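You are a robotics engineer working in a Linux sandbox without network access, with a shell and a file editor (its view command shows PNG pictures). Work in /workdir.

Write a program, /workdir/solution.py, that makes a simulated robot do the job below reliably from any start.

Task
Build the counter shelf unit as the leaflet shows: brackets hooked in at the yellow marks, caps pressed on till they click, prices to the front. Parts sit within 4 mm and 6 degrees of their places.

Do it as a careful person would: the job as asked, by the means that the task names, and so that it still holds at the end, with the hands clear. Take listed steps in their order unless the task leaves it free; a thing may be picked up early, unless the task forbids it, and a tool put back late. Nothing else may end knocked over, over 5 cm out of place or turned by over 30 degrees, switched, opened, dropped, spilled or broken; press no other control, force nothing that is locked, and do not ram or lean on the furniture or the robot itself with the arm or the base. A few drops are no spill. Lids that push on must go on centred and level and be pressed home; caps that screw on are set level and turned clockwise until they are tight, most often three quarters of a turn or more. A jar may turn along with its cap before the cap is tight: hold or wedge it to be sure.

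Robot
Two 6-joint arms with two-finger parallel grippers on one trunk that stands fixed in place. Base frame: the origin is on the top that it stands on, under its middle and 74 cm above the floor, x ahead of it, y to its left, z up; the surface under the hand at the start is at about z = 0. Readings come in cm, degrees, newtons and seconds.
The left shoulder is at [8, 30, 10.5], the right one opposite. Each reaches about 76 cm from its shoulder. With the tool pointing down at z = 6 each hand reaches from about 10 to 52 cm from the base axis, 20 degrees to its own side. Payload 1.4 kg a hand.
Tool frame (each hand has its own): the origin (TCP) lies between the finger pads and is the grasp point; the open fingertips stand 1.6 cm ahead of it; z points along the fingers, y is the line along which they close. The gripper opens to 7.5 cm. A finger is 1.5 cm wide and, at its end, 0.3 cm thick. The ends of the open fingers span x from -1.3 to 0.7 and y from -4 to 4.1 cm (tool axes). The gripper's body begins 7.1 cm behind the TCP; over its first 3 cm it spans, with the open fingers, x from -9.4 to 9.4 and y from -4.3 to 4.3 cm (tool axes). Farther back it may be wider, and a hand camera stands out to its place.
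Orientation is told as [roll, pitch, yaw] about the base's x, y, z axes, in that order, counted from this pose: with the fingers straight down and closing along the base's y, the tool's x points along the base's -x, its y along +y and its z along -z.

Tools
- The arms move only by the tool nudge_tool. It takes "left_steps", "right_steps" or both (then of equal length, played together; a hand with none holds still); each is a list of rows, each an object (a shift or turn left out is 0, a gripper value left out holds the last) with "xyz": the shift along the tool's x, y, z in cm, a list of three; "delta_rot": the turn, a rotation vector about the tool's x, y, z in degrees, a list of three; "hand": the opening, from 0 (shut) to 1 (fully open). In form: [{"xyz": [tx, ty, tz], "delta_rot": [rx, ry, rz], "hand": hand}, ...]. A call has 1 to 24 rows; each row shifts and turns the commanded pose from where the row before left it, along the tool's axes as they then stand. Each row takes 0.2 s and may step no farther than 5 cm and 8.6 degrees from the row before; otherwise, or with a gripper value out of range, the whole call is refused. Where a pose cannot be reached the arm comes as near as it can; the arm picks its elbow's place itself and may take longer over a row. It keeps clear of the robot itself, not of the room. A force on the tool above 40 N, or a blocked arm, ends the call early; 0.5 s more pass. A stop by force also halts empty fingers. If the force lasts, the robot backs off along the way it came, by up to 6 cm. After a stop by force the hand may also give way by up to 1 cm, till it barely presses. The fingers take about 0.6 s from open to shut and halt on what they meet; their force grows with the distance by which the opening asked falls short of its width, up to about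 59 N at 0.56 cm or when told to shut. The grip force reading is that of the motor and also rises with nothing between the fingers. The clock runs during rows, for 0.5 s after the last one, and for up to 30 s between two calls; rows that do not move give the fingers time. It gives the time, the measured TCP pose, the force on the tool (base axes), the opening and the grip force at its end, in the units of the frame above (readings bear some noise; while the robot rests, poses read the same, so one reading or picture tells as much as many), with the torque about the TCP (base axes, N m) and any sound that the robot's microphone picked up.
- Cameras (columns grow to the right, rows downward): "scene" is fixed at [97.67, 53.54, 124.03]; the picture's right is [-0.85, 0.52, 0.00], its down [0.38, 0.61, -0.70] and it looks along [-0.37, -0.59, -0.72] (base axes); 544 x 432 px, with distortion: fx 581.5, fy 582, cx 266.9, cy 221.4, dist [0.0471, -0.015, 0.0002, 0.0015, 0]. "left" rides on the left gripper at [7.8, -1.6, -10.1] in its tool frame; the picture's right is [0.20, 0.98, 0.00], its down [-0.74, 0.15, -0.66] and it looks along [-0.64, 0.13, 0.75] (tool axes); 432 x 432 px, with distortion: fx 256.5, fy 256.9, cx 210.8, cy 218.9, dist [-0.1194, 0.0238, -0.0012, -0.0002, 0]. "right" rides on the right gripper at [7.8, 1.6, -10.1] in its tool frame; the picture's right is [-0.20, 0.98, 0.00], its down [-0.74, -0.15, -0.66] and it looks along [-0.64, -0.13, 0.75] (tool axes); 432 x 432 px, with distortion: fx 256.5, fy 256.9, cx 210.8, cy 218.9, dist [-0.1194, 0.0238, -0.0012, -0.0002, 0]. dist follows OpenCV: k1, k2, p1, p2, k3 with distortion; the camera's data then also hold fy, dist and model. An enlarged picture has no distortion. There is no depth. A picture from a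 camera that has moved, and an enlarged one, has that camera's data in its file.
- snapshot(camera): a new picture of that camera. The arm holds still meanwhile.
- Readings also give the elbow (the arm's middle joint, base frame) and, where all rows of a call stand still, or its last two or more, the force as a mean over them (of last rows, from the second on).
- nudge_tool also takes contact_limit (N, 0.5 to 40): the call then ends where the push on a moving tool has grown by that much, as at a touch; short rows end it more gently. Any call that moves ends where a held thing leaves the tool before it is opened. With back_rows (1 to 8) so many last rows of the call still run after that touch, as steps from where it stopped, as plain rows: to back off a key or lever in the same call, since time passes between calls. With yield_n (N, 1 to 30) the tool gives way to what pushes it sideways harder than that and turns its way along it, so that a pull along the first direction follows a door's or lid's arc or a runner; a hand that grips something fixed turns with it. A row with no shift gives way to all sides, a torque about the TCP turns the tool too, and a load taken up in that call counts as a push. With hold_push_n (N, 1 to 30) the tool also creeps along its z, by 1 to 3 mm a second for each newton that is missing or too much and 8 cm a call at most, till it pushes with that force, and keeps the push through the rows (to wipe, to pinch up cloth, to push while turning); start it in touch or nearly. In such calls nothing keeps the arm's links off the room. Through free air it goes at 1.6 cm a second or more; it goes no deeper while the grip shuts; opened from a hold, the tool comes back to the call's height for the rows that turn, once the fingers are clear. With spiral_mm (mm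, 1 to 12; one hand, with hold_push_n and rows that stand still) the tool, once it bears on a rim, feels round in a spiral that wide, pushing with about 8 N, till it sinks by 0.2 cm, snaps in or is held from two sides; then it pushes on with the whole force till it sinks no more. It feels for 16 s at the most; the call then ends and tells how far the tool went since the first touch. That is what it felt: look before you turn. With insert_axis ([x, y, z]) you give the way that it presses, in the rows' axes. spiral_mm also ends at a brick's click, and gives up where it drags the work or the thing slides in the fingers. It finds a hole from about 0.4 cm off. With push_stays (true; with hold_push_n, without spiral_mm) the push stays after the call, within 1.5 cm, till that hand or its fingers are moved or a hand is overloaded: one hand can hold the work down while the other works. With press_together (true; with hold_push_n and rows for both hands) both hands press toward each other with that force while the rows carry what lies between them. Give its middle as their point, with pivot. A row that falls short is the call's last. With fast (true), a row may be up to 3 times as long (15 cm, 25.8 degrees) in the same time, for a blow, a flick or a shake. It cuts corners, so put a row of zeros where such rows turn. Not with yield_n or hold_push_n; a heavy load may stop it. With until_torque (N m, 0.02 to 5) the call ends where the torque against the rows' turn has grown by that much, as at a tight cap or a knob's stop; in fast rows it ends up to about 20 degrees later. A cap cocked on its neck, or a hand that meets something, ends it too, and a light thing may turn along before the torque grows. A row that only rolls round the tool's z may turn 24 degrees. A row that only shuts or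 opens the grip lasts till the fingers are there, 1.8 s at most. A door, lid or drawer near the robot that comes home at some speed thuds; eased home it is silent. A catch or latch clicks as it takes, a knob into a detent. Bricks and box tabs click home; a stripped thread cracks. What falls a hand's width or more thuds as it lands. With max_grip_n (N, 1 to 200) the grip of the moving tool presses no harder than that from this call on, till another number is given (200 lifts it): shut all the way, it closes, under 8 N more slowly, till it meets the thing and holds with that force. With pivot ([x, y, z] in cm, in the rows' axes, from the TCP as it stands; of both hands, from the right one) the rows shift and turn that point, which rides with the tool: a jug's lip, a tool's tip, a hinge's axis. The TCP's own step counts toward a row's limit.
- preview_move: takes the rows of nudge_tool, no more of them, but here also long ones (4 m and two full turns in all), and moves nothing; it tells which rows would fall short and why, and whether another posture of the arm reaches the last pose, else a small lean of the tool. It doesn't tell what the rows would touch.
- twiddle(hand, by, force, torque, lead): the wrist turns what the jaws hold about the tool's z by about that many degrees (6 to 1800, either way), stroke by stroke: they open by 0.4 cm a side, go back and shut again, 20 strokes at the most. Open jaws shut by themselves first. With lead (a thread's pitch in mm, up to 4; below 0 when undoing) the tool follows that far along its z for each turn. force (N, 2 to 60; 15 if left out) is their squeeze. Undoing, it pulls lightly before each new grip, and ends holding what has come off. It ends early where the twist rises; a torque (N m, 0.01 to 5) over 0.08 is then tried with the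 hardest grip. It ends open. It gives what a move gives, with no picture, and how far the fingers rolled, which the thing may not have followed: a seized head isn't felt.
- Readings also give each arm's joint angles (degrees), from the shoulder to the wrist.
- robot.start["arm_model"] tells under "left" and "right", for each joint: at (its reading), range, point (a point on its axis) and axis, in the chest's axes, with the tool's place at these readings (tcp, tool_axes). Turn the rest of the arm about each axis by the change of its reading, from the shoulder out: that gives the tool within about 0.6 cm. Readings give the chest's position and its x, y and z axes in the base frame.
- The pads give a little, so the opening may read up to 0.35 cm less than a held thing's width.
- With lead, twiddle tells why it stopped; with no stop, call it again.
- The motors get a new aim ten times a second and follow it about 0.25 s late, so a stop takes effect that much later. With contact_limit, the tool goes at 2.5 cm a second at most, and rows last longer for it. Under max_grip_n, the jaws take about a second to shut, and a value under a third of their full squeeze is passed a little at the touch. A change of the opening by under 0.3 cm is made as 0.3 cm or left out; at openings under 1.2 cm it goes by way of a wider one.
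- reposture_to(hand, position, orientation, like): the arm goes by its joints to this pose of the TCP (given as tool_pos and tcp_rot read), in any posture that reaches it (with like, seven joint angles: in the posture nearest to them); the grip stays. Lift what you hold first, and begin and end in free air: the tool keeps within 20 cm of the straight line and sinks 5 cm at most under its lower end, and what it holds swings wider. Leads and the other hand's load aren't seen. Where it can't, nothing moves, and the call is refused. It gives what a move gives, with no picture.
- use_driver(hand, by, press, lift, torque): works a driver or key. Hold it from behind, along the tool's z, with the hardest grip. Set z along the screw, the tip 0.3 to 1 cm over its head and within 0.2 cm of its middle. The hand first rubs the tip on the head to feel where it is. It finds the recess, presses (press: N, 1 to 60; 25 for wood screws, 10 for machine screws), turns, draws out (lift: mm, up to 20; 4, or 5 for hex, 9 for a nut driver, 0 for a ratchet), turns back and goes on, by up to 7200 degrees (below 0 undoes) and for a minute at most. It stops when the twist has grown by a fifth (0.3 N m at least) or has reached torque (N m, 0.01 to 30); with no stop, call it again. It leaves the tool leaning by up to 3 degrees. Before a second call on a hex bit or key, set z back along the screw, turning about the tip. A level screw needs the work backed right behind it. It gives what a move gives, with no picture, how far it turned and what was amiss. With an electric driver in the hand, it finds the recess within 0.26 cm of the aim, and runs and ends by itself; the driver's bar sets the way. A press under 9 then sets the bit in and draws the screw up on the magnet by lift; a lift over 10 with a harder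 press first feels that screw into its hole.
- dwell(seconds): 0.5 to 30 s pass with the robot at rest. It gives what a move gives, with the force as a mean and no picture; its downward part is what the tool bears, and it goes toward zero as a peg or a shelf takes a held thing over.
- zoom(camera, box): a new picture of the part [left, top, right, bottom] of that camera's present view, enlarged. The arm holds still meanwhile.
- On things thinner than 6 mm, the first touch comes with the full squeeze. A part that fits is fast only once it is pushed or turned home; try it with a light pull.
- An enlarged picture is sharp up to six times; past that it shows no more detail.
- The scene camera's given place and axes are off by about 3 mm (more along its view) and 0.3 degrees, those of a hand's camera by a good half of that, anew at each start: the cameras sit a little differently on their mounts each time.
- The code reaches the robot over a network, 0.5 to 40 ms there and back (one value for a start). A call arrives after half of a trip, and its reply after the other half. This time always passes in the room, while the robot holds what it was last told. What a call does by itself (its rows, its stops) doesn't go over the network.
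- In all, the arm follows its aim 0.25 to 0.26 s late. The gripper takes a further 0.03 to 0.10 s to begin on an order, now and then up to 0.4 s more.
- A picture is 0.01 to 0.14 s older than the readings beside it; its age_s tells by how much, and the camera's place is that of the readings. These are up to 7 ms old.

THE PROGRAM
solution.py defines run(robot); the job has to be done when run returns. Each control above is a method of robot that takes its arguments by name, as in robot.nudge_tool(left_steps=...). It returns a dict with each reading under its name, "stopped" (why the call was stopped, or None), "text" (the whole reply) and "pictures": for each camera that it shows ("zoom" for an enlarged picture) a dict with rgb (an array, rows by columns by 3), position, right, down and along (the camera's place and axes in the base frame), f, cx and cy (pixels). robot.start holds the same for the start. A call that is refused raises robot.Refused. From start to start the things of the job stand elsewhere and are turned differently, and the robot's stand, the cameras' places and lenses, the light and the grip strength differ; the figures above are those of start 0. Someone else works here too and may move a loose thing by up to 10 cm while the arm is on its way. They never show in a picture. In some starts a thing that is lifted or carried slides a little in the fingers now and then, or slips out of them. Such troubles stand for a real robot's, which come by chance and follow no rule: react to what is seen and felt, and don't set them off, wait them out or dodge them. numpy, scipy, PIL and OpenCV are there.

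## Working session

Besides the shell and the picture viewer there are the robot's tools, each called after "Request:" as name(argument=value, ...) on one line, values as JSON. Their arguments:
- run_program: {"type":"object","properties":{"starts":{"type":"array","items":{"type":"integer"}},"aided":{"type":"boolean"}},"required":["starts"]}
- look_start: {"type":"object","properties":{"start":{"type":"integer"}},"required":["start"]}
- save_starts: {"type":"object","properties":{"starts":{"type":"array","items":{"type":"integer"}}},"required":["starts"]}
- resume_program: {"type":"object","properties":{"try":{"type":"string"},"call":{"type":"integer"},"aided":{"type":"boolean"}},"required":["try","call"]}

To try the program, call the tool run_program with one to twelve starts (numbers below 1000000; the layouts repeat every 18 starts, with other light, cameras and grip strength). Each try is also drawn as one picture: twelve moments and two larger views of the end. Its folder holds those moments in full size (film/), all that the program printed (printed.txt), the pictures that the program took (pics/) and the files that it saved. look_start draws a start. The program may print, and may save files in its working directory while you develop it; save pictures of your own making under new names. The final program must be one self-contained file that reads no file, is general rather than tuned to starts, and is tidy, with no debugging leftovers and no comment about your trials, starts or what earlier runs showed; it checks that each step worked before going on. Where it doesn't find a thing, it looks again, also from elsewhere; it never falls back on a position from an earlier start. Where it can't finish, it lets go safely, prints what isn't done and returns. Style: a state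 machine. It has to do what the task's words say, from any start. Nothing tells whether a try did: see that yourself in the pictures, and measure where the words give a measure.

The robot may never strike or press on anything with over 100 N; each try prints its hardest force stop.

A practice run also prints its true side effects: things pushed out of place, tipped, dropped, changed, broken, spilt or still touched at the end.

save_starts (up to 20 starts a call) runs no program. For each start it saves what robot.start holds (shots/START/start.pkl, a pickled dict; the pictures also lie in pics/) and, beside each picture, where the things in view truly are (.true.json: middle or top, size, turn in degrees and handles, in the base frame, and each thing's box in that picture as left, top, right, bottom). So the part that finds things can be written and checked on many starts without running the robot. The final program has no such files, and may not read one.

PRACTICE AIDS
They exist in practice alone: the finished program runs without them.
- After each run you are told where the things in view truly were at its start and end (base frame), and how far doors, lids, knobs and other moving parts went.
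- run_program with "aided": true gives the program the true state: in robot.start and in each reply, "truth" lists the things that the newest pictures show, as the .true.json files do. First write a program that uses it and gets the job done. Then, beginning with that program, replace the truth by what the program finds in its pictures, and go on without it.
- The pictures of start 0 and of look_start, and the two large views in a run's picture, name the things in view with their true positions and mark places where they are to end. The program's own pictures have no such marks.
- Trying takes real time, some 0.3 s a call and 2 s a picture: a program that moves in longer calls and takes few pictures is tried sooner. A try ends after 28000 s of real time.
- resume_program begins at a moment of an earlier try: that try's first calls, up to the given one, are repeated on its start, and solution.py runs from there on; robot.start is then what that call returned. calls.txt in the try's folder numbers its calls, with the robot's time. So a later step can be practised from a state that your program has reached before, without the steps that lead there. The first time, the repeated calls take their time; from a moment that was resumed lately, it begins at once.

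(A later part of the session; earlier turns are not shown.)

```bash
cd /workdir && cat src/72_pass.py src/75_site.py src/78_eyes.py src/80_hands.py
```

```text
# ---------------------------------------------------------------- passing a part from hand to hand

PASSING_COST = 0.3


def cramp(room):
    """The cost of working with so little room."""
    return np.where(room > 0.1, np.exp(-2 * np.maximum(room, 0)), np.inf)


def passing_costs(grasps, hand, own, others):
    """The cost of passing a part from each of this hand's grasps to each of the other hand's."""
    mine, theirs = ([place_balls({0: hand_balls(h, grasps.opening(T))}, [T]) for T in poses]
                    for h, poses in ((hand, own), (OTHER[hand], others)))
    centres, radii = map(np.concatenate, zip(*mine))
    gaps = [((cdist(centres, balls[0]) - balls[1]).min(1) - radii).reshape(len(own), -1).min(1) for balls in theirs]
    return cramp(np.array(gaps).T - 0.3) + PASSING_COST


class Outlook:
    """For each hand and grasp, the cost of bringing a part to its seat with up to two passes between the hands."""

    def __init__(self, world, name, breadth):
        self.grasps = GRASPS[kind_of(name)]
        self.costs = {hand: cramp(room_to_fit(world, hand, name)[0]) + self.grasps.flaw for hand in SIDE}
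        for _ in range(2):
            self.costs = {hand: np.minimum(costs, self.passes(hand, self.grasps.poses, breadth)[1].min(1) + self.grasps.flaw)
                          for hand, costs in self.costs.items()}

    def passes(self, hand, own, count):
        """The other hand's best grasps, and the cost of going on by them from each of these."""
        best = np.argsort(self.costs[OTHER[hand]] + RNG.uniform(0, 0.3, len(self.grasps.poses)))[:count]
        turns = self.grasps.turns[:2]
        others = np.concatenate(turns[:, None] @ self.grasps.poses[best])
        return others, passing_costs(self.grasps, hand, own, others) + np.tile(self.costs[OTHER[hand]][best], len(turns))


def meeting_pose(world, name, grasp):
    """A pose of the held part, in free air, at which the other hand can take it by that grasp, or None."""
    giver, grasps, count = world.parent[name], GRASPS[kind_of(name)], 40000
    poses, middles = random_turns(count), RNG.uniform((20, -25, 14), (50, 25, 50), (count, 3))
    poses[:, :3, 3] = middles - poses[:, :3, :3] @ shape_of(name).middle
    holds = {giver: inv(world.value[name]), OTHER[giver]: grasp}
    ways = {hand: poses[:, None] @ np.array([T, T @ at(z=-5)]) for hand, T in holds.items()}
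    ease = np.min([joint_margin(posture(way, hand)).min(1) for hand, way in ways.items()], 0)
    best = np.argsort(0.2 * middles[:, 2] - np.minimum(ease, 20))[:200]
    room = np.min([Space(world, hand, grasps.opening(holds[hand]), [name] * (hand != giver), alone=True).room(way[best], 4)
                   for hand, way in ways.items()], 0)
    for k in best[room > max(room.max() - 1, 1.5)]:
        (a, a_radii), (b, b_radii) = (
            place_balls(arm_balls(hand, grasps.opening(holds[hand])), link_poses(posture(way[k, 0], hand), hand)) for hand, way in ways.items())
        both = a_radii[:, None] + b_radii
        if (cdist(a, b) - both - 1.5 * (both > 5)).min() > 0.3:
            return poses[k]
    return None


# ---------------------------------------------------------------- where to build

SITE = at(20)  # midway between the arms, where both reach all of the unit


def ground_gap(poses, shape, T):
    """The gap on the table between the base, in each of these poses, and a shape in the pose T."""
    own, other = box(*zip(SHAPES['base'].low[:2], SHAPES['base'].high[:2]), (0,)), carry(T, shape.bounds)
    gaps = []
    for frame in (poses, np.broadcast_to(flat(T), poses.shape)):
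        a, b = (inv(frame) @ P @ np.c_[points, np.ones(len(points))].T for P, points in ((poses, own), (np.eye(4), other)))
        gaps.append(np.maximum(a.min(-1) - b.max(-1), b.min(-1) - a.max(-1))[..., :2].max(-1))
    return np.max(gaps, 0)


def cheapest_cells(tolls, start, goal):
    """The cheapest chain of neighbouring cells through a grid of tolls, or None."""
    steps = box(*[(-1, 0, 1)] * 3).astype(int)
    costs = np.full(tolls.shape, 1e9)
    costs[goal] = 0
    for _ in range(sum(tolls.shape)):
        costs = np.minimum(costs, tolls + grey_erosion(costs, structure=-norm(steps).reshape(3, 3, 3)))
    costs, cells = np.pad(costs, 1, constant_values=1e9), [np.array(start)]
    while tuple(cells[-1]) != goal:
        ahead = costs[tuple((cells[-1] + steps + 1).T)] + norm(steps)
        if ahead.min() > 1e8:
            return None
        cells.append(cells[-1] + steps[ahead.argmin()])
    return cells


def way_to_site(world):
    """How far the rack must give, and the poses by which the base then slides to its site."""
    start, rack = world.pose('base'), world.pose('rack')
    yaws = np.linspace(yaw_of(start), 0, int(abs(yaw_of(start)) / 3) + 2)
    xs, ys = np.arange(19.5, max(start[0, 3] + 5, 25), 0.5), np.linspace(1.2 * start[1, 3], 0, int(abs(start[1, 3]) * 1.6) + 2)
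    poses = np.array([[at(x, y) for y in ys] for x in xs]) @ turn(2, yaws)[:, None, None]
    fixed = np.min([ground_gap(poses, shape_of(name), world.pose(name)) - name.startswith('mount') for name in world.things()
                    if not {name, world.parent[name]} & {'base', 'rack', 'wall'}], 0)
    goal = (len(yaws) - 1, np.abs(xs - SITE[0, 3]).argmin(), len(ys) - 1)
    for margin, shift in itertools.product((1.0, 0.2), range(14)):
        gaps = np.minimum(fixed, ground_gap(poses, SHAPES['rack'], rack @ at(shift)))
        needed = np.minimum(margin, np.minimum(norm(poses[..., :2, 3] - start[:2, 3]) - 2, norm(poses[..., :2, 3] - poses[goal][:2, 3])) / 8)
        cells = cheapest_cells(np.where(gaps > needed, 6 / gaps.clip(0.1, 3), 1e9),
                               (0, np.abs(xs - start[0, 3]).argmin(), np.abs(ys - start[1, 3]).argmin()), goal)
        if cells:
            return shift, [poses[tuple(cell)] for cell in cells[:0:-3][::-1]]
    raise Trouble('there is no room to slide the base')


# ---------------------------------------------------------------- finding and measuring things

REST = {'right': np.array([-15, -20, 80, 60, 0, 0.0]), 'left': np.array([40, -20, 80, 60, 0, 0.0])}
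SURROUNDINGS = ('leaflet', 'pole', 'mount', 'clutter', 'wall')
STANCE = {'shelf': (1.44, spread(0.3, 2, 0.25, 0.1)), 'cap': (0.45, spread(0.2, 0, 0.4, 0.15))}  # height and doubt of loose parts


def corners_of(world, names):
    return np.concatenate([carry(world.pose(name), shape_of(name).bounds) for name in names])


def around(points, margin):
    return (np.reshape(points, (-1, 1, 3)) + box(*[(-margin, margin)] * 3)).reshape(-1, 3)


class Eyes(Rig):
    """What the cameras can tell of a thing."""

    def kit(self):
        return [name for name in self.world.things() if kind_of(name) not in SURROUNDINGS]

    def lies_loose(self, name):
        return name in STEPS and self.world.parent[name] is None

    def rest(self, hand):
        if np.abs(self.true_joints(hand) - REST[hand]).max() > 6:
            self.travel(hand, REST[hand])

    def doubt_arm(self, hand, size):
        self.world.loosen(hand + ' error', size * JOINT_ERROR_SPREAD)
        self.world.loosen(hand + ' play', 2 * size * PLAY)

    def doubt_all(self, size):
        """Doubt where the scene's camera and all that it has measured stand to the arms."""
        names = [name for name in self.world.things() if self.world.parent[name] is None and name in ['leaflet'] + self.kit()]
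        self.world.loosen_together(names + ['scene camera'], size * spread(0, 0.6, 1.0, 0))

    def align(self, view):
        """Fit a view to the kit. For a hand's camera, that tells where the arm truly is."""
        hand = view.camera.split()[0]
        if self.kit() and hand in SIDE:
            recognise(self.world, [view], self.kit(), (), self.doubt_arm, [(hand, size) for size in (0, 0.3, 1)], 0.75)
        elif self.kit():
            recognise(self.world, [view], self.kit())

    def look(self, name, cameras, points=None, size=1.0):
        """Measure a thing anew, with those around it. It may have slid on its seat, or slid or swung between the pads."""
        world, holder = self.world, self.world.parent[name]
        points = around(corners_of(world, [name]), 1.5) if points is None else points
        views = [self.zoom(camera, points) for camera in cameras]
        others = [other for other in self.kit() if other != name]
        for other in others:
            world.loosen(other, spread(0.03, 0.05, 0.015, 0.01))

        def doubt(own, arms, swing=0):
            for hand in SIDE.keys() & cameras:
                self.doubt_arm(hand, arms)
            if holder in SIDE:
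                world.value[name] = PAD @ turn(1, swing) @ inv(PAD) @ world.value[name]
                world.loosen(name, own * np.array([0.5, 2, 0.5, 0.2, 0.02, 0.2]), world.pose(holder) @ PAD)
            else:
                world.loosen(name, own * spread(0.3, 0.5, 0.15, 0.12 if self.lies_loose(name) else 0.03))

        swings = [(3, 0, sign * swing) for swing in range(12, 97, 12) for sign in (-1, 1) if holder in SIDE]
        if not any(recognise(world, views, [name], others, doubt, guesses) for guesses in ([(size, 0), (3.5, 0), (size, 0.3)], swings)):
            raise Trouble(f'the {name} is not where it was thought to be')

    def watch(self, hand, points, way):
        """Bring a hand's camera to where it adds most to the other cameras' sight of some points, clear of the other tool's way."""
        trial, busy = copy.deepcopy(self.world), OTHER[hand]
        options = postures_to_see(trial, hand, points.mean(0), (14, 36), 2)
        gaps = np.full(len(options), 3.0)

        def suppose(arm, q):
            trial.joints[arm] = 2 * q - trial.true_joints(arm, q)

        def sight(camera):
            T, lens = trial.pose(camera + ' camera'), self.lens[camera]
            rays = unit(points - T[:3, 3])
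            seen = ~trial.hidden(T[:3, 3], points) & lens.shows(lens.pixels(carry(inv(T), points)), 20)
            return seen[:, None, None] * (np.eye(3) - rays[:, :, None] * rays[:, None])

        def haze(q):
            suppose(hand, q)
            return np.trace(inv(known + sight(hand)).sum(0))

        for T in way[::-1]:
            suppose(busy, posture(T, busy))
            gaps = np.minimum(gaps, Space(trial, hand).clearance(options, 3))
        known = 0.15 * np.eye(3) + 0.5 * (sight('scene') + sight(busy))
        for q in sorted(options[gaps > max(gaps.max() - 0.5, 1.2)][:100], key=haze)[:3]:
            with contextlib.suppress(Trouble):
                self.travel(hand, q)
                break

    def search(self, camera, members, middle, span):
        """Search one camera's view for the first of the members, on which the others ride, and take up the best match."""
        name, best = next(iter(members)), (0, None)
        height, doubt = STANCE.get(kind_of(name), (0, spread(0, 2, 0.5, 0)))
        wide = self.zoom(camera, middle + box((-span, span), (-span, span), (0,)))
        self.align(wide)
        options = likely_poses(self.world, wide, members, [at(z=height)], middle, span, 7)
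        for score, T in options:
            if score < max(0.35, 0.75 * options[0][0] * bool(best[1])):
                break
            close = self.zoom(camera, around(np.concatenate([carry(T @ home, shape_of(part).bounds) for part, home in members.items()]), 2))
            for shift in [(0, 0)] + [(-1, 0), (1, 0), (0, -1), (0, 1)] * name.startswith('shelf'):  # their board's rim lies close by
                trial = copy.deepcopy(self.world)
                for part, home in members.items():
                    trial.put(part, home, spread(0.7, 0.3, 0.05, 0.02), name)
                trial.put(name, T @ at(*shift), doubt * (1 if self.kit() else 2.5))
                share = fit(trial, [close], members)[0]
                merit = share + score / 5 + (standing_out(trial, close, name) if name in STEPS else 0)
                apart = all(norm((trial.pose(name) - trial.pose(other))[:3, 3]) > 2 for other in self.kit() if kind_of(other) == kind_of(name))
                if apart and share > (0.6 if name == 'leaflet' else 0.7) and merit > best[0]:
                    best = merit, trial
        if best[1]:
            vars(self.world).update(vars(best[1]))
        return best[1] is not None

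    def find(self, members, middle, span, tries=4):
        """Search with the scene's camera and, if that fails, with the nearer hand's from several sides."""
        hand = 'left' if middle[1] > 0 else 'right'
        for k in range(tries):
            if k:
                options = postures_to_see(self.world, hand, middle, (35, 60), floor=32)
                self.travel(hand, options[RNG.integers(len(options))])
            if any(self.search(camera, members, middle, span) for camera in ['scene'] + [hand] * bool(k)):
                return True
        return False

    def find_kit(self):
        """Find whatever is not known yet. The table beyond the rack may bear other things, so the arms keep high there."""
        world, camera = self.world, self.world.pose('scene camera')
        everywhere = camera[:3, 3] - camera[:3, 2] * camera[2, 3] / camera[2, 2], 55
        for name in ('rack', 'base', 'tray', 'shelf 1', 'shelf 2', 'cap 1', 'cap 2', 'leaflet'):
            members = {name: np.eye(4), **{part: T for part, (holder, T) in HOMES.items() if holder == name}}
            region = (carry(world.pose('tray'), (5, 5, 0)), 20) if name.startswith('cap') else everywhere
            if name not in world.value and not self.find(members, *region) and name != 'leaflet':
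                raise Trouble(f'the {name} cannot be found')
        world.put('clutter', at(*world.pose('rack')[:2, 3] + (0, 35)), np.zeros(6))

    def find_again(self, name, tries):
        """Search round a thing's last place. If it is not found, what was known of it stands."""
        world, T = self.world, self.world.pose(name)
        members = {part: inv(T) @ world.pose(part) for part in [name] + world.riders(name)}
        known = {part: world.value.pop(part) for part in members}
        try:
            return self.find(members, T[:3, 3], 14, tries)
        finally:
            world.value = {**known, **world.value}

    def take_stock(self):
        """Check that the things on the table are where they were, and find again those that are not."""
        world = self.world
        view = self.zoom('scene', corners_of(world, self.kit()))
        for name in [name for name in self.kit() if world.parent[name] is None]:
            outline = Outline(world, view, [name] + world.riders(name), 3)
            if len(outline.points) > 10:
                places, weights = view.steps_across(outline.pixels, outline.normals, 3)
                if ((weights * (np.abs(places) < 1.2)).max(1) > 0.15).mean() < 0.55:
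                    self.find_again(name, 1)


# ---------------------------------------------------------------- handling things

MATES = {'upright': box((-1.3, 1.3), (-1.4, 1.4), (0,)), 'panel': box((0,), (-10, 10), (0,)), 'cap': box((0,), (0,), (0,)),
         'bracket': box((-1,), (0,), (-0.5, -3.5)), 'shelf': box((-4, 4), (-11, 11), (0,)), 'rail': box((0,), (-11, 11), (-2.6,))}
EFFORTS = ((0, 0), (0.4, 0.2), (0.6, 0.35), (0.7, 0.5), (1.5, 0.3), (3, 0.3))  # newtons of push, and width of feeling round
GRIP_TORQUE = 10  # N cm that the pads bear before a part swings between them
DRAG = {'base': 13, 'rack': 4}
RELIEF = {'base': 11 * UP, 'rack': 0 * UP}  # the hand bears part of the heavy base's weight


class Hands(Eyes):
    """What the hands can do with a thing."""

    def reach(self, hand, name, grasp, opening=None):
        """Bring the fingers to a thing, looking at it on the way."""
        world = self.world
        self.grip(hand, GRASPS[kind_of(name)].opening(grasp) if opening is None else opening)
        approach = inv(world.pose(name)) @ Space(world, hand).way_out(world.pose(name) @ grasp)
        self.travel(hand, posture(world.pose(name) @ approach, hand))
        for share in (0.45, None):
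            self.look(name, [hand] + ['scene'] * bool(share), size=0.7)
            if share:
                self.settle(hand, world.pose(name) @ between(grasp, approach, share), within=0.12)
        aims = [world.pose(name) @ grasp @ at(y=side) for side in (0, -0.25, 0.25)]
        room = Space(world, hand, ignore=[name]).clearance(posture(np.array(aims), hand), 0.7)
        self.glide(hand, aims[room.argmax()])

    def holds(self, hand, name, grasp):
        width = GRASPS[kind_of(name)].width(grasp)
        return max(width - 0.4, 0.1) < self.world.opening[hand] < width + 0.3

    def take_hold(self, hand, name, grasp):
        self.grip(hand, 0)
        if not self.holds(hand, name, grasp):
            raise Trouble(f'the {hand} hand did not get the {name}')

    def let_go(self, hand):
        """Stop pushing, open and draw back."""
        if self.push[hand].any():
            self.glide(hand, self.world.pose(hand))
        self.grip(hand, min(1.3 * self.world.opening[hand] + 1.3, 7.5))
        self.glide(hand, Space(self.world, hand).way_out(self.world.pose(hand)))

    def slide(self, hand, name, way):
        """Slide a thing over the table through these poses, pushing as hard as its friction turns out to need."""
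        world, shape, drag = self.world, shape_of(name), DRAG[name]
        hold, feet = inv(world.pose(name)) @ world.pose(hand), shape.bounds[::2]
        for goal in way:
            for _ in range(6):
                moves = carry(goal, feet) - carry(world.pose(name), feet)
                if norm(moves).max() < 1.0:
                    break
                push = np.mean([force_at(foot, drag * unit(move)) for foot, move in zip(carry(goal, feet), moves)], 0)
                self.glide(hand, goal @ hold, push=push + force_at((goal @ hold @ PAD)[:3, 3], RELIEF[name]))
                T = flat(world.pose(hand) @ inv(hold))
                world.value[name] = at(*((world.pose(hand) - T @ hold) @ PAD)[:2, 3]) @ T
                lag = ((carry(goal, feet) - carry(world.pose(name), feet)) * unit(moves)).sum(1).mean()
                drag = np.clip(drag + 1.5 * lag, 1, DRAG[name] + 10)
            else:
                raise Trouble(f'the {name} does not slide')
        world.loosen(name, spread(0, 2, 0.5, 0))

    def slider(self, name, way, poses):
        """The hand and grasp that take a thing farthest along a way, and how many of its poses they reach."""
        world, options = self.world, []
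        moving = [name] + world.riders(name)
        forces = DRAG[name] * unit(np.diff([T[:3, 3] for T in way], axis=0)) + RELIEF[name]
        for hand in SIDE:
            body = Space(world, hand, 5, self.kit() + ['leaflet'], alone=True, floor=-10)
            room = Space(world, hand, 5, moving, alone=True).room((np.array(way)[:, None] @ poses)[:, :, None])
            room[0] = GRASPS[name].room(world, hand, name, way[:1], poses)[0]
            orders = np.array([strained(hand, T @ poses, force) for T, force in zip(way, [forces[0], *forces])])
            strain = np.abs(orders - posture(np.array(way)[:, None] @ poses, hand)).max(-1)
            fine = np.minimum.accumulate((room > 0.4) & (strain < MOST_STRAIN) & [body.clearance(q) > 0.2 for q in orders])
            merit = fine.sum(0) + ((0.4 * room - 0.1 * strain) * fine).sum(0) / fine.sum(0).clip(1)
            options.append((merit.max(), hand, poses[merit.argmax()], fine.sum(0)[merit.argmax()]))
        _, hand, grasp, count = max(options)
        if count < 2:
            raise Trouble(f'no hand can slide the {name}')
        self.rest(OTHER[hand])
        return hand, grasp, count

    def tool_way(self, name):
        return way_of(self.world, name) @ inv(self.world.value[name])

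    def misses(self, name, goal):
        """How far each of a part's mating points is from where it would be at the goal."""
        mates = MATES[kind_of(name)]
        return carry(goal, mates) - carry(self.world.pose(name), mates)

    def feel(self, name, goal, direction, force, width):
        """Push the held part on while it circles round the goal, outward and back in, so that it finds a gap or comes unstuck."""
        hand, hold = self.world.parent[name], inv(self.world.value[name])
        mates = carry(goal, MATES[kind_of(name)])
        middle, k = mates.mean(0), np.arange(1, 21)
        sides = np.c_[np.cos(0.9 * k), np.sin(0.9 * k)] @ [goal[:3, 1], np.cross(direction, goal[:3, 1])] * np.sin(k * np.pi / 20)[:, None]
        twists = 2.5 * width * norm(sides) * np.sin(1.45 * k)
        poses = [at(*middle) @ screw(np.r_[twist * direction, width * side]) @ at(*-middle) @ goal @ hold for twist, side in zip(twists, sides)]
        self.follow(hand, posture(np.array(poses), hand), [force_at(middle, force * (direction + 0.5 * side)) for side in sides], 0.5)

    def advance(self, name, start, end):
        """Work the held part along a straight leg of its way, with more effort where it sticks."""
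        world = self.world
        hand, hold = world.parent[name], inv(world.value[name])
        length, direction, level = norm((end - start)[:3, 3]), unit((end - start)[:3, 3]), 0
        levers = np.cross(carry(inv(hold @ PAD), MATES[kind_of(name)]), direction @ (end @ hold)[:3, :3])[:, 1]

        def short():
            return (self.misses(name, end) @ direction).max()

        for _ in range(40):
            before = short()
            if before < 0.2 + 0.06 * level or level == len(EFFORTS):
                break
            stride = 0.15 if level else np.clip(length - before - 1, 0.45, 3)
            goal = at(*-direction * max(before - stride, 0)) @ end
            if level:
                force, width = EFFORTS[level]
                self.feel(name, goal, direction, min(force, GRIP_TORQUE / max(np.abs(levers).max(), 1)), width)
            else:
                self.glide(hand, goal @ hold, 0.08, shake=1.0)
            level = level + 1 if before - short() < max(0.7 * min(stride, before) - 0.15, 0.15 + 0.1 * bool(level)) else 0

    def set_down(self, hand, name, origin):
        """Put a held part back where it came from or, failing that, on a free part of the table."""
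        world = self.world
        spots = [at(*RNG.uniform((15, -60), (40, 30)), -shape_of(name).low[2]) @ turn(2, RNG.uniform(0, 360)) for _ in range(2000)]
        ways = np.array([[at(z=z) @ T @ inv(world.value[name]) for z in (LIFT[kind_of(name)], 0.1)] for T in [origin] + spots])
        room = np.r_[10 * Space(world, hand, ignore=[name]).room(ways[:1]), Space(world, hand, floor=-0.5).room(ways[1:])]
        if room.max() > 0.1:
            self.travel(hand, posture(ways[room.argmax(), 0], hand))
            self.settle(hand, ways[room.argmax(), 0])
            self.advance(name, *ways[room.argmax()] @ world.value[name])
        world.put(name, world.pose(name), spread(1, 1, 0.1, 0.1))
        self.let_go(hand)
```

```bash
cd /workdir && cat src/85_job.py; cat sol; cat dev/t31.py; ls dev
```

```text
# ---------------------------------------------------------------- the job

SLACK = 1.0  # between the shut fingers and what they are about to shove
RACK_SHOVES = Grasps('rack', 0, pinches([(-13.5, 1.5, 1.7)], (0,), range(20, 61, 10))).poses
BASE_SHOVES = Grasps('base', 0, pinches([(8.8 + SLACK, 0, 1.7)], (90, 270), range(-30, 31, 10))).poses
PRESSES = {'upright': (4, 8), 'panel': (2,), 'cap': (10, 18, 23, 28, 33), 'bracket': (3, 6), 'shelf': (2,), 'rail': (4, 8)}  # newtons
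GUIDED = ('upright', 'panel')  # once entered, these slide home by their own weight
CAMERAS = ('left', 'right', 'scene')
MOST_VISITS = 9  # to one state for one part


class Job(Hands):
    """The state machine: each state does one step and gives the next state."""

    def __init__(self, robot):
        super().__init__(robot)
        self.todo, self.faults, self.visits = list(STEPS), [], collections.Counter()
        self.stage = 'survey'  # the state to go on from after trouble
        self.way_back = []  # tool poses that lead a part out of its seat
        self.spots = []  # where on its bearer a part that was let go may be
        self.rack_home = self.origin = self.outlook = self.meeting = None
        for name, T in (('pole', at()), ('wall', at()), *(('mount ' + hand, flat(mount(hand))) for hand in SIDE)):
            self.world.put(name, T, np.zeros(6))

    def attempt(self, state):
        self.visits[state.__name__] += 1
        if self.visits[state.__name__] > MOST_VISITS:
            return self.give_up
        try:
            return state()
        except Trouble as trouble:
            print(f'{state.__name__}: {trouble}')
            return self.recover

    def survey(self):
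        """Raise the arms, pointing at the scene's camera so that they hide least, and find the kit."""
        world = self.world
        for hand in SIDE:
            raised = np.r_[np.clip(posture(at(*world.pose('scene camera')[:3, 3]), hand)[0], -60, 60), REST[hand][1:]]
            self.anchor(hand, world.joints[hand] + (0, -6, 0, 0, 0, 0))
            self.drive(hand, [np.r_[world.joints[hand][0], raised[1:]], raised])
        self.find_kit()
        for names in (self.kit(), ['rack'], ['base'], ['tray'], ['shelf 1', 'shelf 2']):
            self.align(self.zoom('scene', corners_of(world, names)))
        return self.calibrate

    def calibrate(self):
        """Learn each arm's errors by looking at the kit from different postures."""
        world, self.stage = self.world, 'calibrate'
        for hand in SIDE:
            self.rest(OTHER[hand])
            seen = [self.true_joints(hand)]
            for _ in range(4):
                options = postures_to_see(world, hand, corners_of(world, ['rack'] + ['base'] * (hand == 'right')).mean(0), (30, 50))
                seen.append(options[cdist(options, seen).min(1).argsort()[len(options) // 2]])
                self.travel(hand, seen[-1])
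                self.align(self.snapshot(hand))
        self.rest(hand)
        self.take_stock()
        self.rack_home = world.pose('rack')
        return self.clear_way

    def clear_way(self):
        """Shove the rack forward, if the base cannot pass it."""
        world, self.stage = self.world, 'clear_way'
        shift, _ = way_to_site(world)
        if shift > 0:
            way = [world.pose('rack') @ at(x) for x in np.linspace(0, shift + 1.5, shift // 2 + 2)]
            hand, shove, _ = self.slider('rack', way, RACK_SHOVES)
            self.reach(hand, 'rack', shove, 0)
            self.slide(hand, 'rack', way[1:])
            self.let_go(hand)
            self.rest(hand)
            self.look('rack', ['scene'])
            return self.clear_way
        return self.move_base

    def move_base(self):
        """Drag the base by its ridge to where both arms reach it."""
        world = self.world
        if norm(corners_of(world, ['base']) - carry(SITE, SHAPES['base'].bounds)).max() < 2:
            return self.back_up
        way = [world.pose('base')] + way_to_site(world)[1]
        hand, grasp, count = self.slider('base', way, GRASPS['base'].poses)
        self.reach(hand, 'base', grasp)
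        self.take_hold(hand, 'base', grasp)
        self.slide(hand, 'base', way[1:count])
        self.let_go(hand)
        self.look('base', [hand, 'scene'])
        return self.move_base

    def back_up(self):
        """Shove the base back with both hands, till the rack will have room near its old place."""
        world, self.stage = self.world, 'back_up'
        site = at(max(carry(self.rack_home, SHAPES['rack'].bounds)[:, 0].min() - SHAPES['base'].high[0] + 2.5, 14.3))
        if (corners_of(world, ['base']) - carry(site, SHAPES['base'].bounds))[:, 0].max() < 0.7 or self.visits['back_up'] > 3:
            return self.pick
        ways, drags = {}, dict.fromkeys(SIDE, 8.0)
        for hand in SIDE:
            poses = at(y=11.5 * SIDE[hand]) @ BASE_SHOVES
            room = Space(world, hand, 0, ['base'], alone=True).room(np.array([world.pose('base'), at(-4) @ site]) @ poses[:, None])
            shove = poses[np.argmax(room - SIDE[hand] * poses[:, 1, 2])]
            self.reach(hand, 'base', shove, 0)
            ways[hand] = at((site @ shove - world.pose(hand))[0, 3] - SLACK - 0.25 * (1 + self.visits['back_up'])) @ world.pose(hand)
        for hand in list(SIDE) * 14:
            left_over = (world.pose(hand) - ways[hand])[0, 3]
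            if left_over > 0.2:
                goal = at(max(left_over - 1.2, 0)) @ ways[hand]
                self.glide(hand, goal, push=force_at((goal @ PAD)[:3, 3], (-drags[hand], 0, 0)))
                drags[hand] = np.clip(drags[hand] + 2 * (world.pose(hand) - goal)[0, 3], 7, 16)
        world.put('base', at(y=world.pose('base')[1, 3]) @ site, spread(0, 2, 0.5, 0))
        for hand in SIDE:
            self.let_go(hand)
        self.look('base', [hand, 'scene'])
        return self.back_up

    def pick(self):
        """Take up whichever of the like parts is easiest to bring to the next place."""
        world, name = self.world, self.todo[0]
        self.take_stock()
        self.stage, self.outlook, options = 'pick', Outlook(world, name, 50 * min(self.visits['pick'], 4)), []
        for other, hand in itertools.product(self.todo, SIDE):
            if kind_of(other) == kind_of(name):
                costs = cramp(room_to_pick(world, hand, other)[0]) + self.outlook.costs[hand]
                options.append((costs.min(), other, hand, costs.argmin()))
        cost, other, hand, k = min(options)
        if np.isinf(cost):
            raise Trouble(f'no hand can take the {name}')
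        world.swap(name, other)
        grasp = self.outlook.grasps.poses[k]
        self.rest(OTHER[hand])
        grasp = room_to_pick(world, hand, name, grasp[None])[1][0] @ grasp
        self.reach(hand, name, grasp)
        self.take_hold(hand, name, grasp)
        self.origin = world.pose(name)
        world.put(name, inv(grasp), np.zeros(6), hand)
        lifted = at(z=LIFT[kind_of(name)]) @ world.pose(hand)
        self.glide(hand, lifted, 0.15, shake=1.0)
        self.settle(hand, lifted, within=0.5)
        if norm((world.pose(hand) - lifted)[:3, 3]) > 0.8:
            raise Trouble(f'the {name} does not come free')
        return self.bring

    def bring(self):
        """See how the part sits in the hand, and whether that hand can fit it."""
        world, name = self.world, self.todo[0]
        hand = world.parent[name]
        self.look(name, [hand, 'scene'])
        hold = inv(world.value[name])[None]
        grasps, costs = self.outlook.passes(hand, hold, 200)
        if cramp(room_to_fit(world, hand, name, hold)[0]) < costs.min():
            return self.offer
        for k in np.argsort(costs[0])[:12]:
            meeting = meeting_pose(world, name, grasps[k]) if np.isfinite(costs[0, k]) else None
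            if meeting is not None:
                self.meeting = meeting, grasps[k]
                return self.hand_over
        self.set_down(hand, name, self.origin)
        return self.pick

    def hand_over(self):
        world, name, (meeting, grasp) = self.world, self.todo[0], self.meeting
        giver, taker = world.parent[name], OTHER[world.parent[name]]
        self.rest(taker)
        self.travel(giver, posture(meeting @ inv(world.value[name]), giver))
        self.reach(taker, name, grasp)
        self.take_hold(taker, name, grasp)
        world.put(name, inv(grasp), np.zeros(6), taker)
        self.let_go(giver)
        return self.bring

    def offer(self):
        """Hold the part just before its place, with the other hand's camera looking on, and correct by sight."""
        world, name = self.world, self.todo[0]
        hand, mates = world.parent[name], MATES[kind_of(name)]
        self.rest(OTHER[hand])
        twist = room_to_fit(world, hand, name, inv(world.value[name])[None])[1][0]
        world.put(name, world.value[name] @ inv(twist), np.zeros(6), hand)
        self.travel(hand, posture(Space(world, hand).way_out(self.tool_way(name)[0], 2.5), hand))
        self.watch(OTHER[hand], around(carry(way_of(world, name)[0], mates), 0.7), self.tool_way(name))
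        for bearer in {'base', *STEPS[name][0]}:
            world.loosen(bearer, spread(0.1, 0.3, 0.06, 0.02))
        for k in range(6):
            self.look(name, CAMERAS, around(carry(way_of(world, name)[0], mates), 4 if k else 7), 0.3 if k else 1)
            if k and norm(self.misses(name, way_of(world, name)[0])).max() < 0.12 + 0.04 * k:
                break
            if room_to_fit(world, hand, name, inv(world.value[name])[None])[0] < -0.15:
                raise Trouble(f'the {name} has shifted in the hand')
            self.settle(hand, self.tool_way(name)[0], carry(world.value[name], mates))
        return self.enter

    def enter(self):
        """Work the part into the mouth of its seat, and see that it is in."""
        world, name = self.world, self.todo[0]
        self.way_back, self.clicked = [self.tool_way(name)[0]], False
        self.advance(name, *way_of(world, name)[:2])
        self.look(name, CAMERAS, around(carry(world.pose(name), MATES[kind_of(name)]), 4), 0.5)
        if norm(self.misses(name, way_of(world, name)[1])).max() > 0.6 and not self.clicked:
            raise Trouble(f'the {name} does not go in')
        self.way_back.append(self.tool_way(name)[1])
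        return self.seat

    def seat(self):
        """Take the part to its seat and press it home, a cap till it clicks."""
        world, name = self.world, self.todo[0]
        hand, T = world.parent[name], self.tool_way(name)[-1]
        if kind_of(name) in GUIDED:
            self.stage = 'release'
        if not name.startswith('cap'):
            self.advance(name, *way_of(world, name)[1:])
        if norm((world.pose(hand) - T)[:3, 3]) < 1.5:
            for force in PRESSES[kind_of(name)]:
                if not self.clicked:
                    self.glide(hand, T, 0.02, shake=1.0, push=force_at((T @ PAD)[:3, 3], -force * UP))
            self.glide(hand, T)
        if not self.clicked and self.stage != 'release':
            self.look(name, CAMERAS)
            if name.startswith('cap') or not sits_right(world, name, 1.5):
                raise Trouble(f'the {name} is not home')
        return self.release

    def release(self):
        world, name = self.world, self.todo[0]
        hand, bearers = world.parent[name], STEPS[name][0]
        parent = bearers[0] if len(bearers) == 1 else 'base'
        self.stage, self.way_back = 'inspect', []
        self.spots = [inv(world.pose(parent)) @ T for T in (way_of(world, name)[-1], world.pose(name))]
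        world.put(name, self.spots[1], np.zeros(6), parent)
        self.let_go(hand)
        return self.inspect

    def inspect(self):
        """See whether the part sits right, now that it is let go."""
        world, name = self.world, self.todo[0]
        for spot in self.spots:
            with contextlib.suppress(Trouble):
                world.put(name, spot, spread(1, 1, 0.1, 0.2), world.parent[name])
                self.look(name, CAMERAS)
                break
        else:
            raise Trouble(f'the {name} is not on its seat')
        if not sits_right(world, name):
            return self.retake
        self.todo.pop(0)
        self.visits.clear()
        self.stage = 'pick' if self.todo else 'return_rack'
        return getattr(self, self.stage)

    def retake(self):
        """Take hold again of a part that is not quite home."""
        world, name = self.world, self.todo[0]
        grasps, way = GRASPS[kind_of(name)], [world.pose(name), way_of(world, name)[-1]]
        rooms = {hand: grasps.room(world, hand, name, way) for hand in SIDE}
        _, hand, k = min((cost, hand, k) for hand in SIDE for k, cost in enumerate(cramp(rooms[hand][0]) + grasps.flaw))
        grasp = rooms[hand][1][k] @ grasps.poses[k]
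        self.rest(OTHER[hand])
        self.reach(hand, name, grasp)
        self.take_hold(hand, name, grasp)
        world.put(name, inv(world.pose(hand)) @ world.pose(name), np.zeros(6), hand)
        self.stage, self.way_back = 'pick', list(self.tool_way(name)[:2])
        return self.seat

    def return_rack(self):
        """Slide the rack back towards its old place, as far as the base lets it."""
        world = self.world
        self.take_stock()
        start = world.pose('rack')
        spots = np.array([self.rack_home @ at(x) for x in np.arange(0, 15, 0.2)])
        goal = spots[np.argmax([ground_gap(world.pose('base'), SHAPES['rack'], T) > 0 for T in spots])]
        if norm((start - self.rack_home)[:3, 3]) < 3 or norm((start - goal)[:3, 3]) < 0.7 or self.visits['return_rack'] > 3:
            return self.finish
        way = [between(start, goal @ at(-0.8), share) for share in np.linspace(0, 1, int(norm((start - goal)[:3, 3]) / 2) + 2)]
        hand, grasp, count = self.slider('rack', way, GRASPS['rack'].poses)
        self.reach(hand, 'rack', grasp)
        self.take_hold(hand, 'rack', grasp)
        self.slide(hand, 'rack', way[1:count])
        self.let_go(hand)
        self.look('rack', [hand, 'scene'])
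        return self.return_rack

    def finish(self):
        self.stage = 'finish'
        for hand in SIDE:
            self.rest(hand)
        if norm((self.world.pose('rack') - self.rack_home)[:3, 3]) > 5:
            self.faults.append('the rack is not back in its place')

    def recover(self):
        """After trouble: get the hands free, see what has changed, and go on from a safe state."""
        world, carrying = self.world, False
        if self.stage == 'release' or self.clicked and self.way_back:
            return self.release
        for hand in SIDE:
            for name in world.riders(hand):
                if not self.holds(hand, name, inv(world.value[name])):
                    world.put(name, world.pose(name), np.zeros(6))
                    self.way_back = []
            if not world.riders(hand) and Space(world, hand).clearance(self.true_joints(hand)) < 2:
                self.let_go(hand)
            while world.riders(hand) and self.way_back:
                self.glide(hand, self.way_back.pop(), 0.1, shake=1.0)
            carrying = carrying or world.riders(hand)
        if carrying:
            return self.bring
        if self.stage != 'survey':
            for hand in SIDE:
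                self.rest(hand)
            self.take_stock()
        if self.stage == 'pick' and self.lies_loose(self.todo[0]) and not self.find_again(self.todo[0], 4):
            return self.give_up
        return getattr(self, self.stage)

    def give_up(self):
        """Put down what is held and draw the hands clear."""
        for hand in SIDE:
            for name in self.world.riders(hand):
                with contextlib.suppress(Trouble):
                    self.set_down(hand, name, self.origin)
            with contextlib.suppress(Trouble):
                self.let_go(hand)
                self.rest(hand)


def run(robot):
    job = Job(robot)
    state = job.survey
    while state:
        state = job.attempt(state)
    faults = job.faults + [f'the {name} is not fitted' for name in job.todo]
    print('Not done: ' + '; '.join(faults) if faults else 'The shelf unit is built.')
#!/bin/bash
# usage: sol 'options' ['extra code']
cat > /workdir/solution.py <<F
import sys;sys.path.insert(0,'/workdir/dev')
from har import *
$2
def run(robot):
    sys.stdout=open('log.txt','w',1)
    go(robot,$1)
F
from rec import *
D=pickle.load(open('tmp/cal2.pkl','rb'))
def rows(m,extra):
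    h,q,C,P=m[:4];E=joint_error_terms(q,h);L=link_poses(q+E@JOINT_ERROR+x0[:6],h);C0=L[6]@HAND_CAMERA[h];B=inv(body_twists(C0));Jq=B@joint_twists(L)
    A=[Jq@E,np.eye(6)];S=[JOINT_ERROR_SPREAD,spread(.2,.2,.15,.25)]
    if 'scale' in extra: A+=[Jq*np.radians(q-[0,10,90,40,0,0])];S+=[np.ones(6)*1.]
    if 'mount' in extra: A+=[B@body_twists(mount(h))];S+=[spread(.5,0,.5,.5)]
    if 'links' in extra: A+=[B@body_twists(l)[:,3:] for l in L[:5]];S+=[np.ones(15)*.2]
    if 'tilts' in extra: A+=[B@body_twists(l)[:,:3] for l in L[:5]];S+=[np.ones(15)*.3]
    if 'sin' in extra: A+=[Jq*np.sin(np.radians(q)),Jq*np.cos(np.radians(q))];S+=[np.ones(12)*1.]
    if 'sin2' in extra: A+=[Jq*np.sin(2*np.radians(q)),Jq*np.cos(2*np.radians(q))];S+=[np.ones(12)*.5]
    return np.hstack(A),np.concatenate(S),unscrew(inv(C0)@C)+Jq@x0[:6],2*P+Jq@(np.diag(PLAY**2))@Jq.T,inv(body_twists(L[6]))@body_twists(C0)
if __name__=='__main__':
  for extra in sys.argv[1:]:
    out=[];ll=0;X=[]
    for key,M in D.items():
        x0=np.zeros(6)
        for it in range(2):
            R=[rows(m,extra) for m in M];S=R[0][1];W=[inv(np.linalg.cholesky(r[3])) for r in R];A=np.vstack([w@r[0]*S for w,r in zip(W,R)]);y=np.concatenate([w@r[2] for w,r in zip(W,R)])
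            H=A.T@A+np.eye(len(S));z=np.linalg.solve(H,A.T@y);x0=z*S
        e=np.array([r[4]@(r[2]-r[0]@x0) for r in R]);out.append('%.2f/%.2f'%(np.sqrt((e[:,3:]**2).sum(1).mean()),np.sqrt((e[:,:3]**2).sum(1).mean())));ll+=((y-A@z)**2).sum()+z@z+np.linalg.slogdet(H)[1];X.append(x0[20:])
    print(extra,'%.0f'%ll,' '.join(out))
    if extra.endswith('!'): print(np.array(X))
T2.npy
__pycache__
aid.py
armfit.py
ba.py
cad.py
ck.py
dim.json
ed.py
ex.py
f_22.8_-36.5.pkl
f_22.8_-41.5.pkl
f_27.8_-21.5.pkl
f_27.8_-26.5.pkl
f_27.8_-31.5.pkl
f_27.8_-36.5.pkl
f_32.8_-36.5.pkl
feas.py
har.py
kin.py
kin0.py
lib.py
lim.py
meas.py
mock.py
o0
o1
old_site.py
rec.py
s2.py
sites.py
study.py
t.py
t10.py
t11.py
t12.py
t13.py
t2.py
t20.py
t21.py
t22.py
t23.py
t24.py
t24mid.py
t25.py
t26.py
t27.py
t28.py
t29.py
t3.py
t30.py
t31.py
t32.py
t4.py
t5.py
t6.py
t7.py
t8.py
t9.py
track.py
vw.py
```

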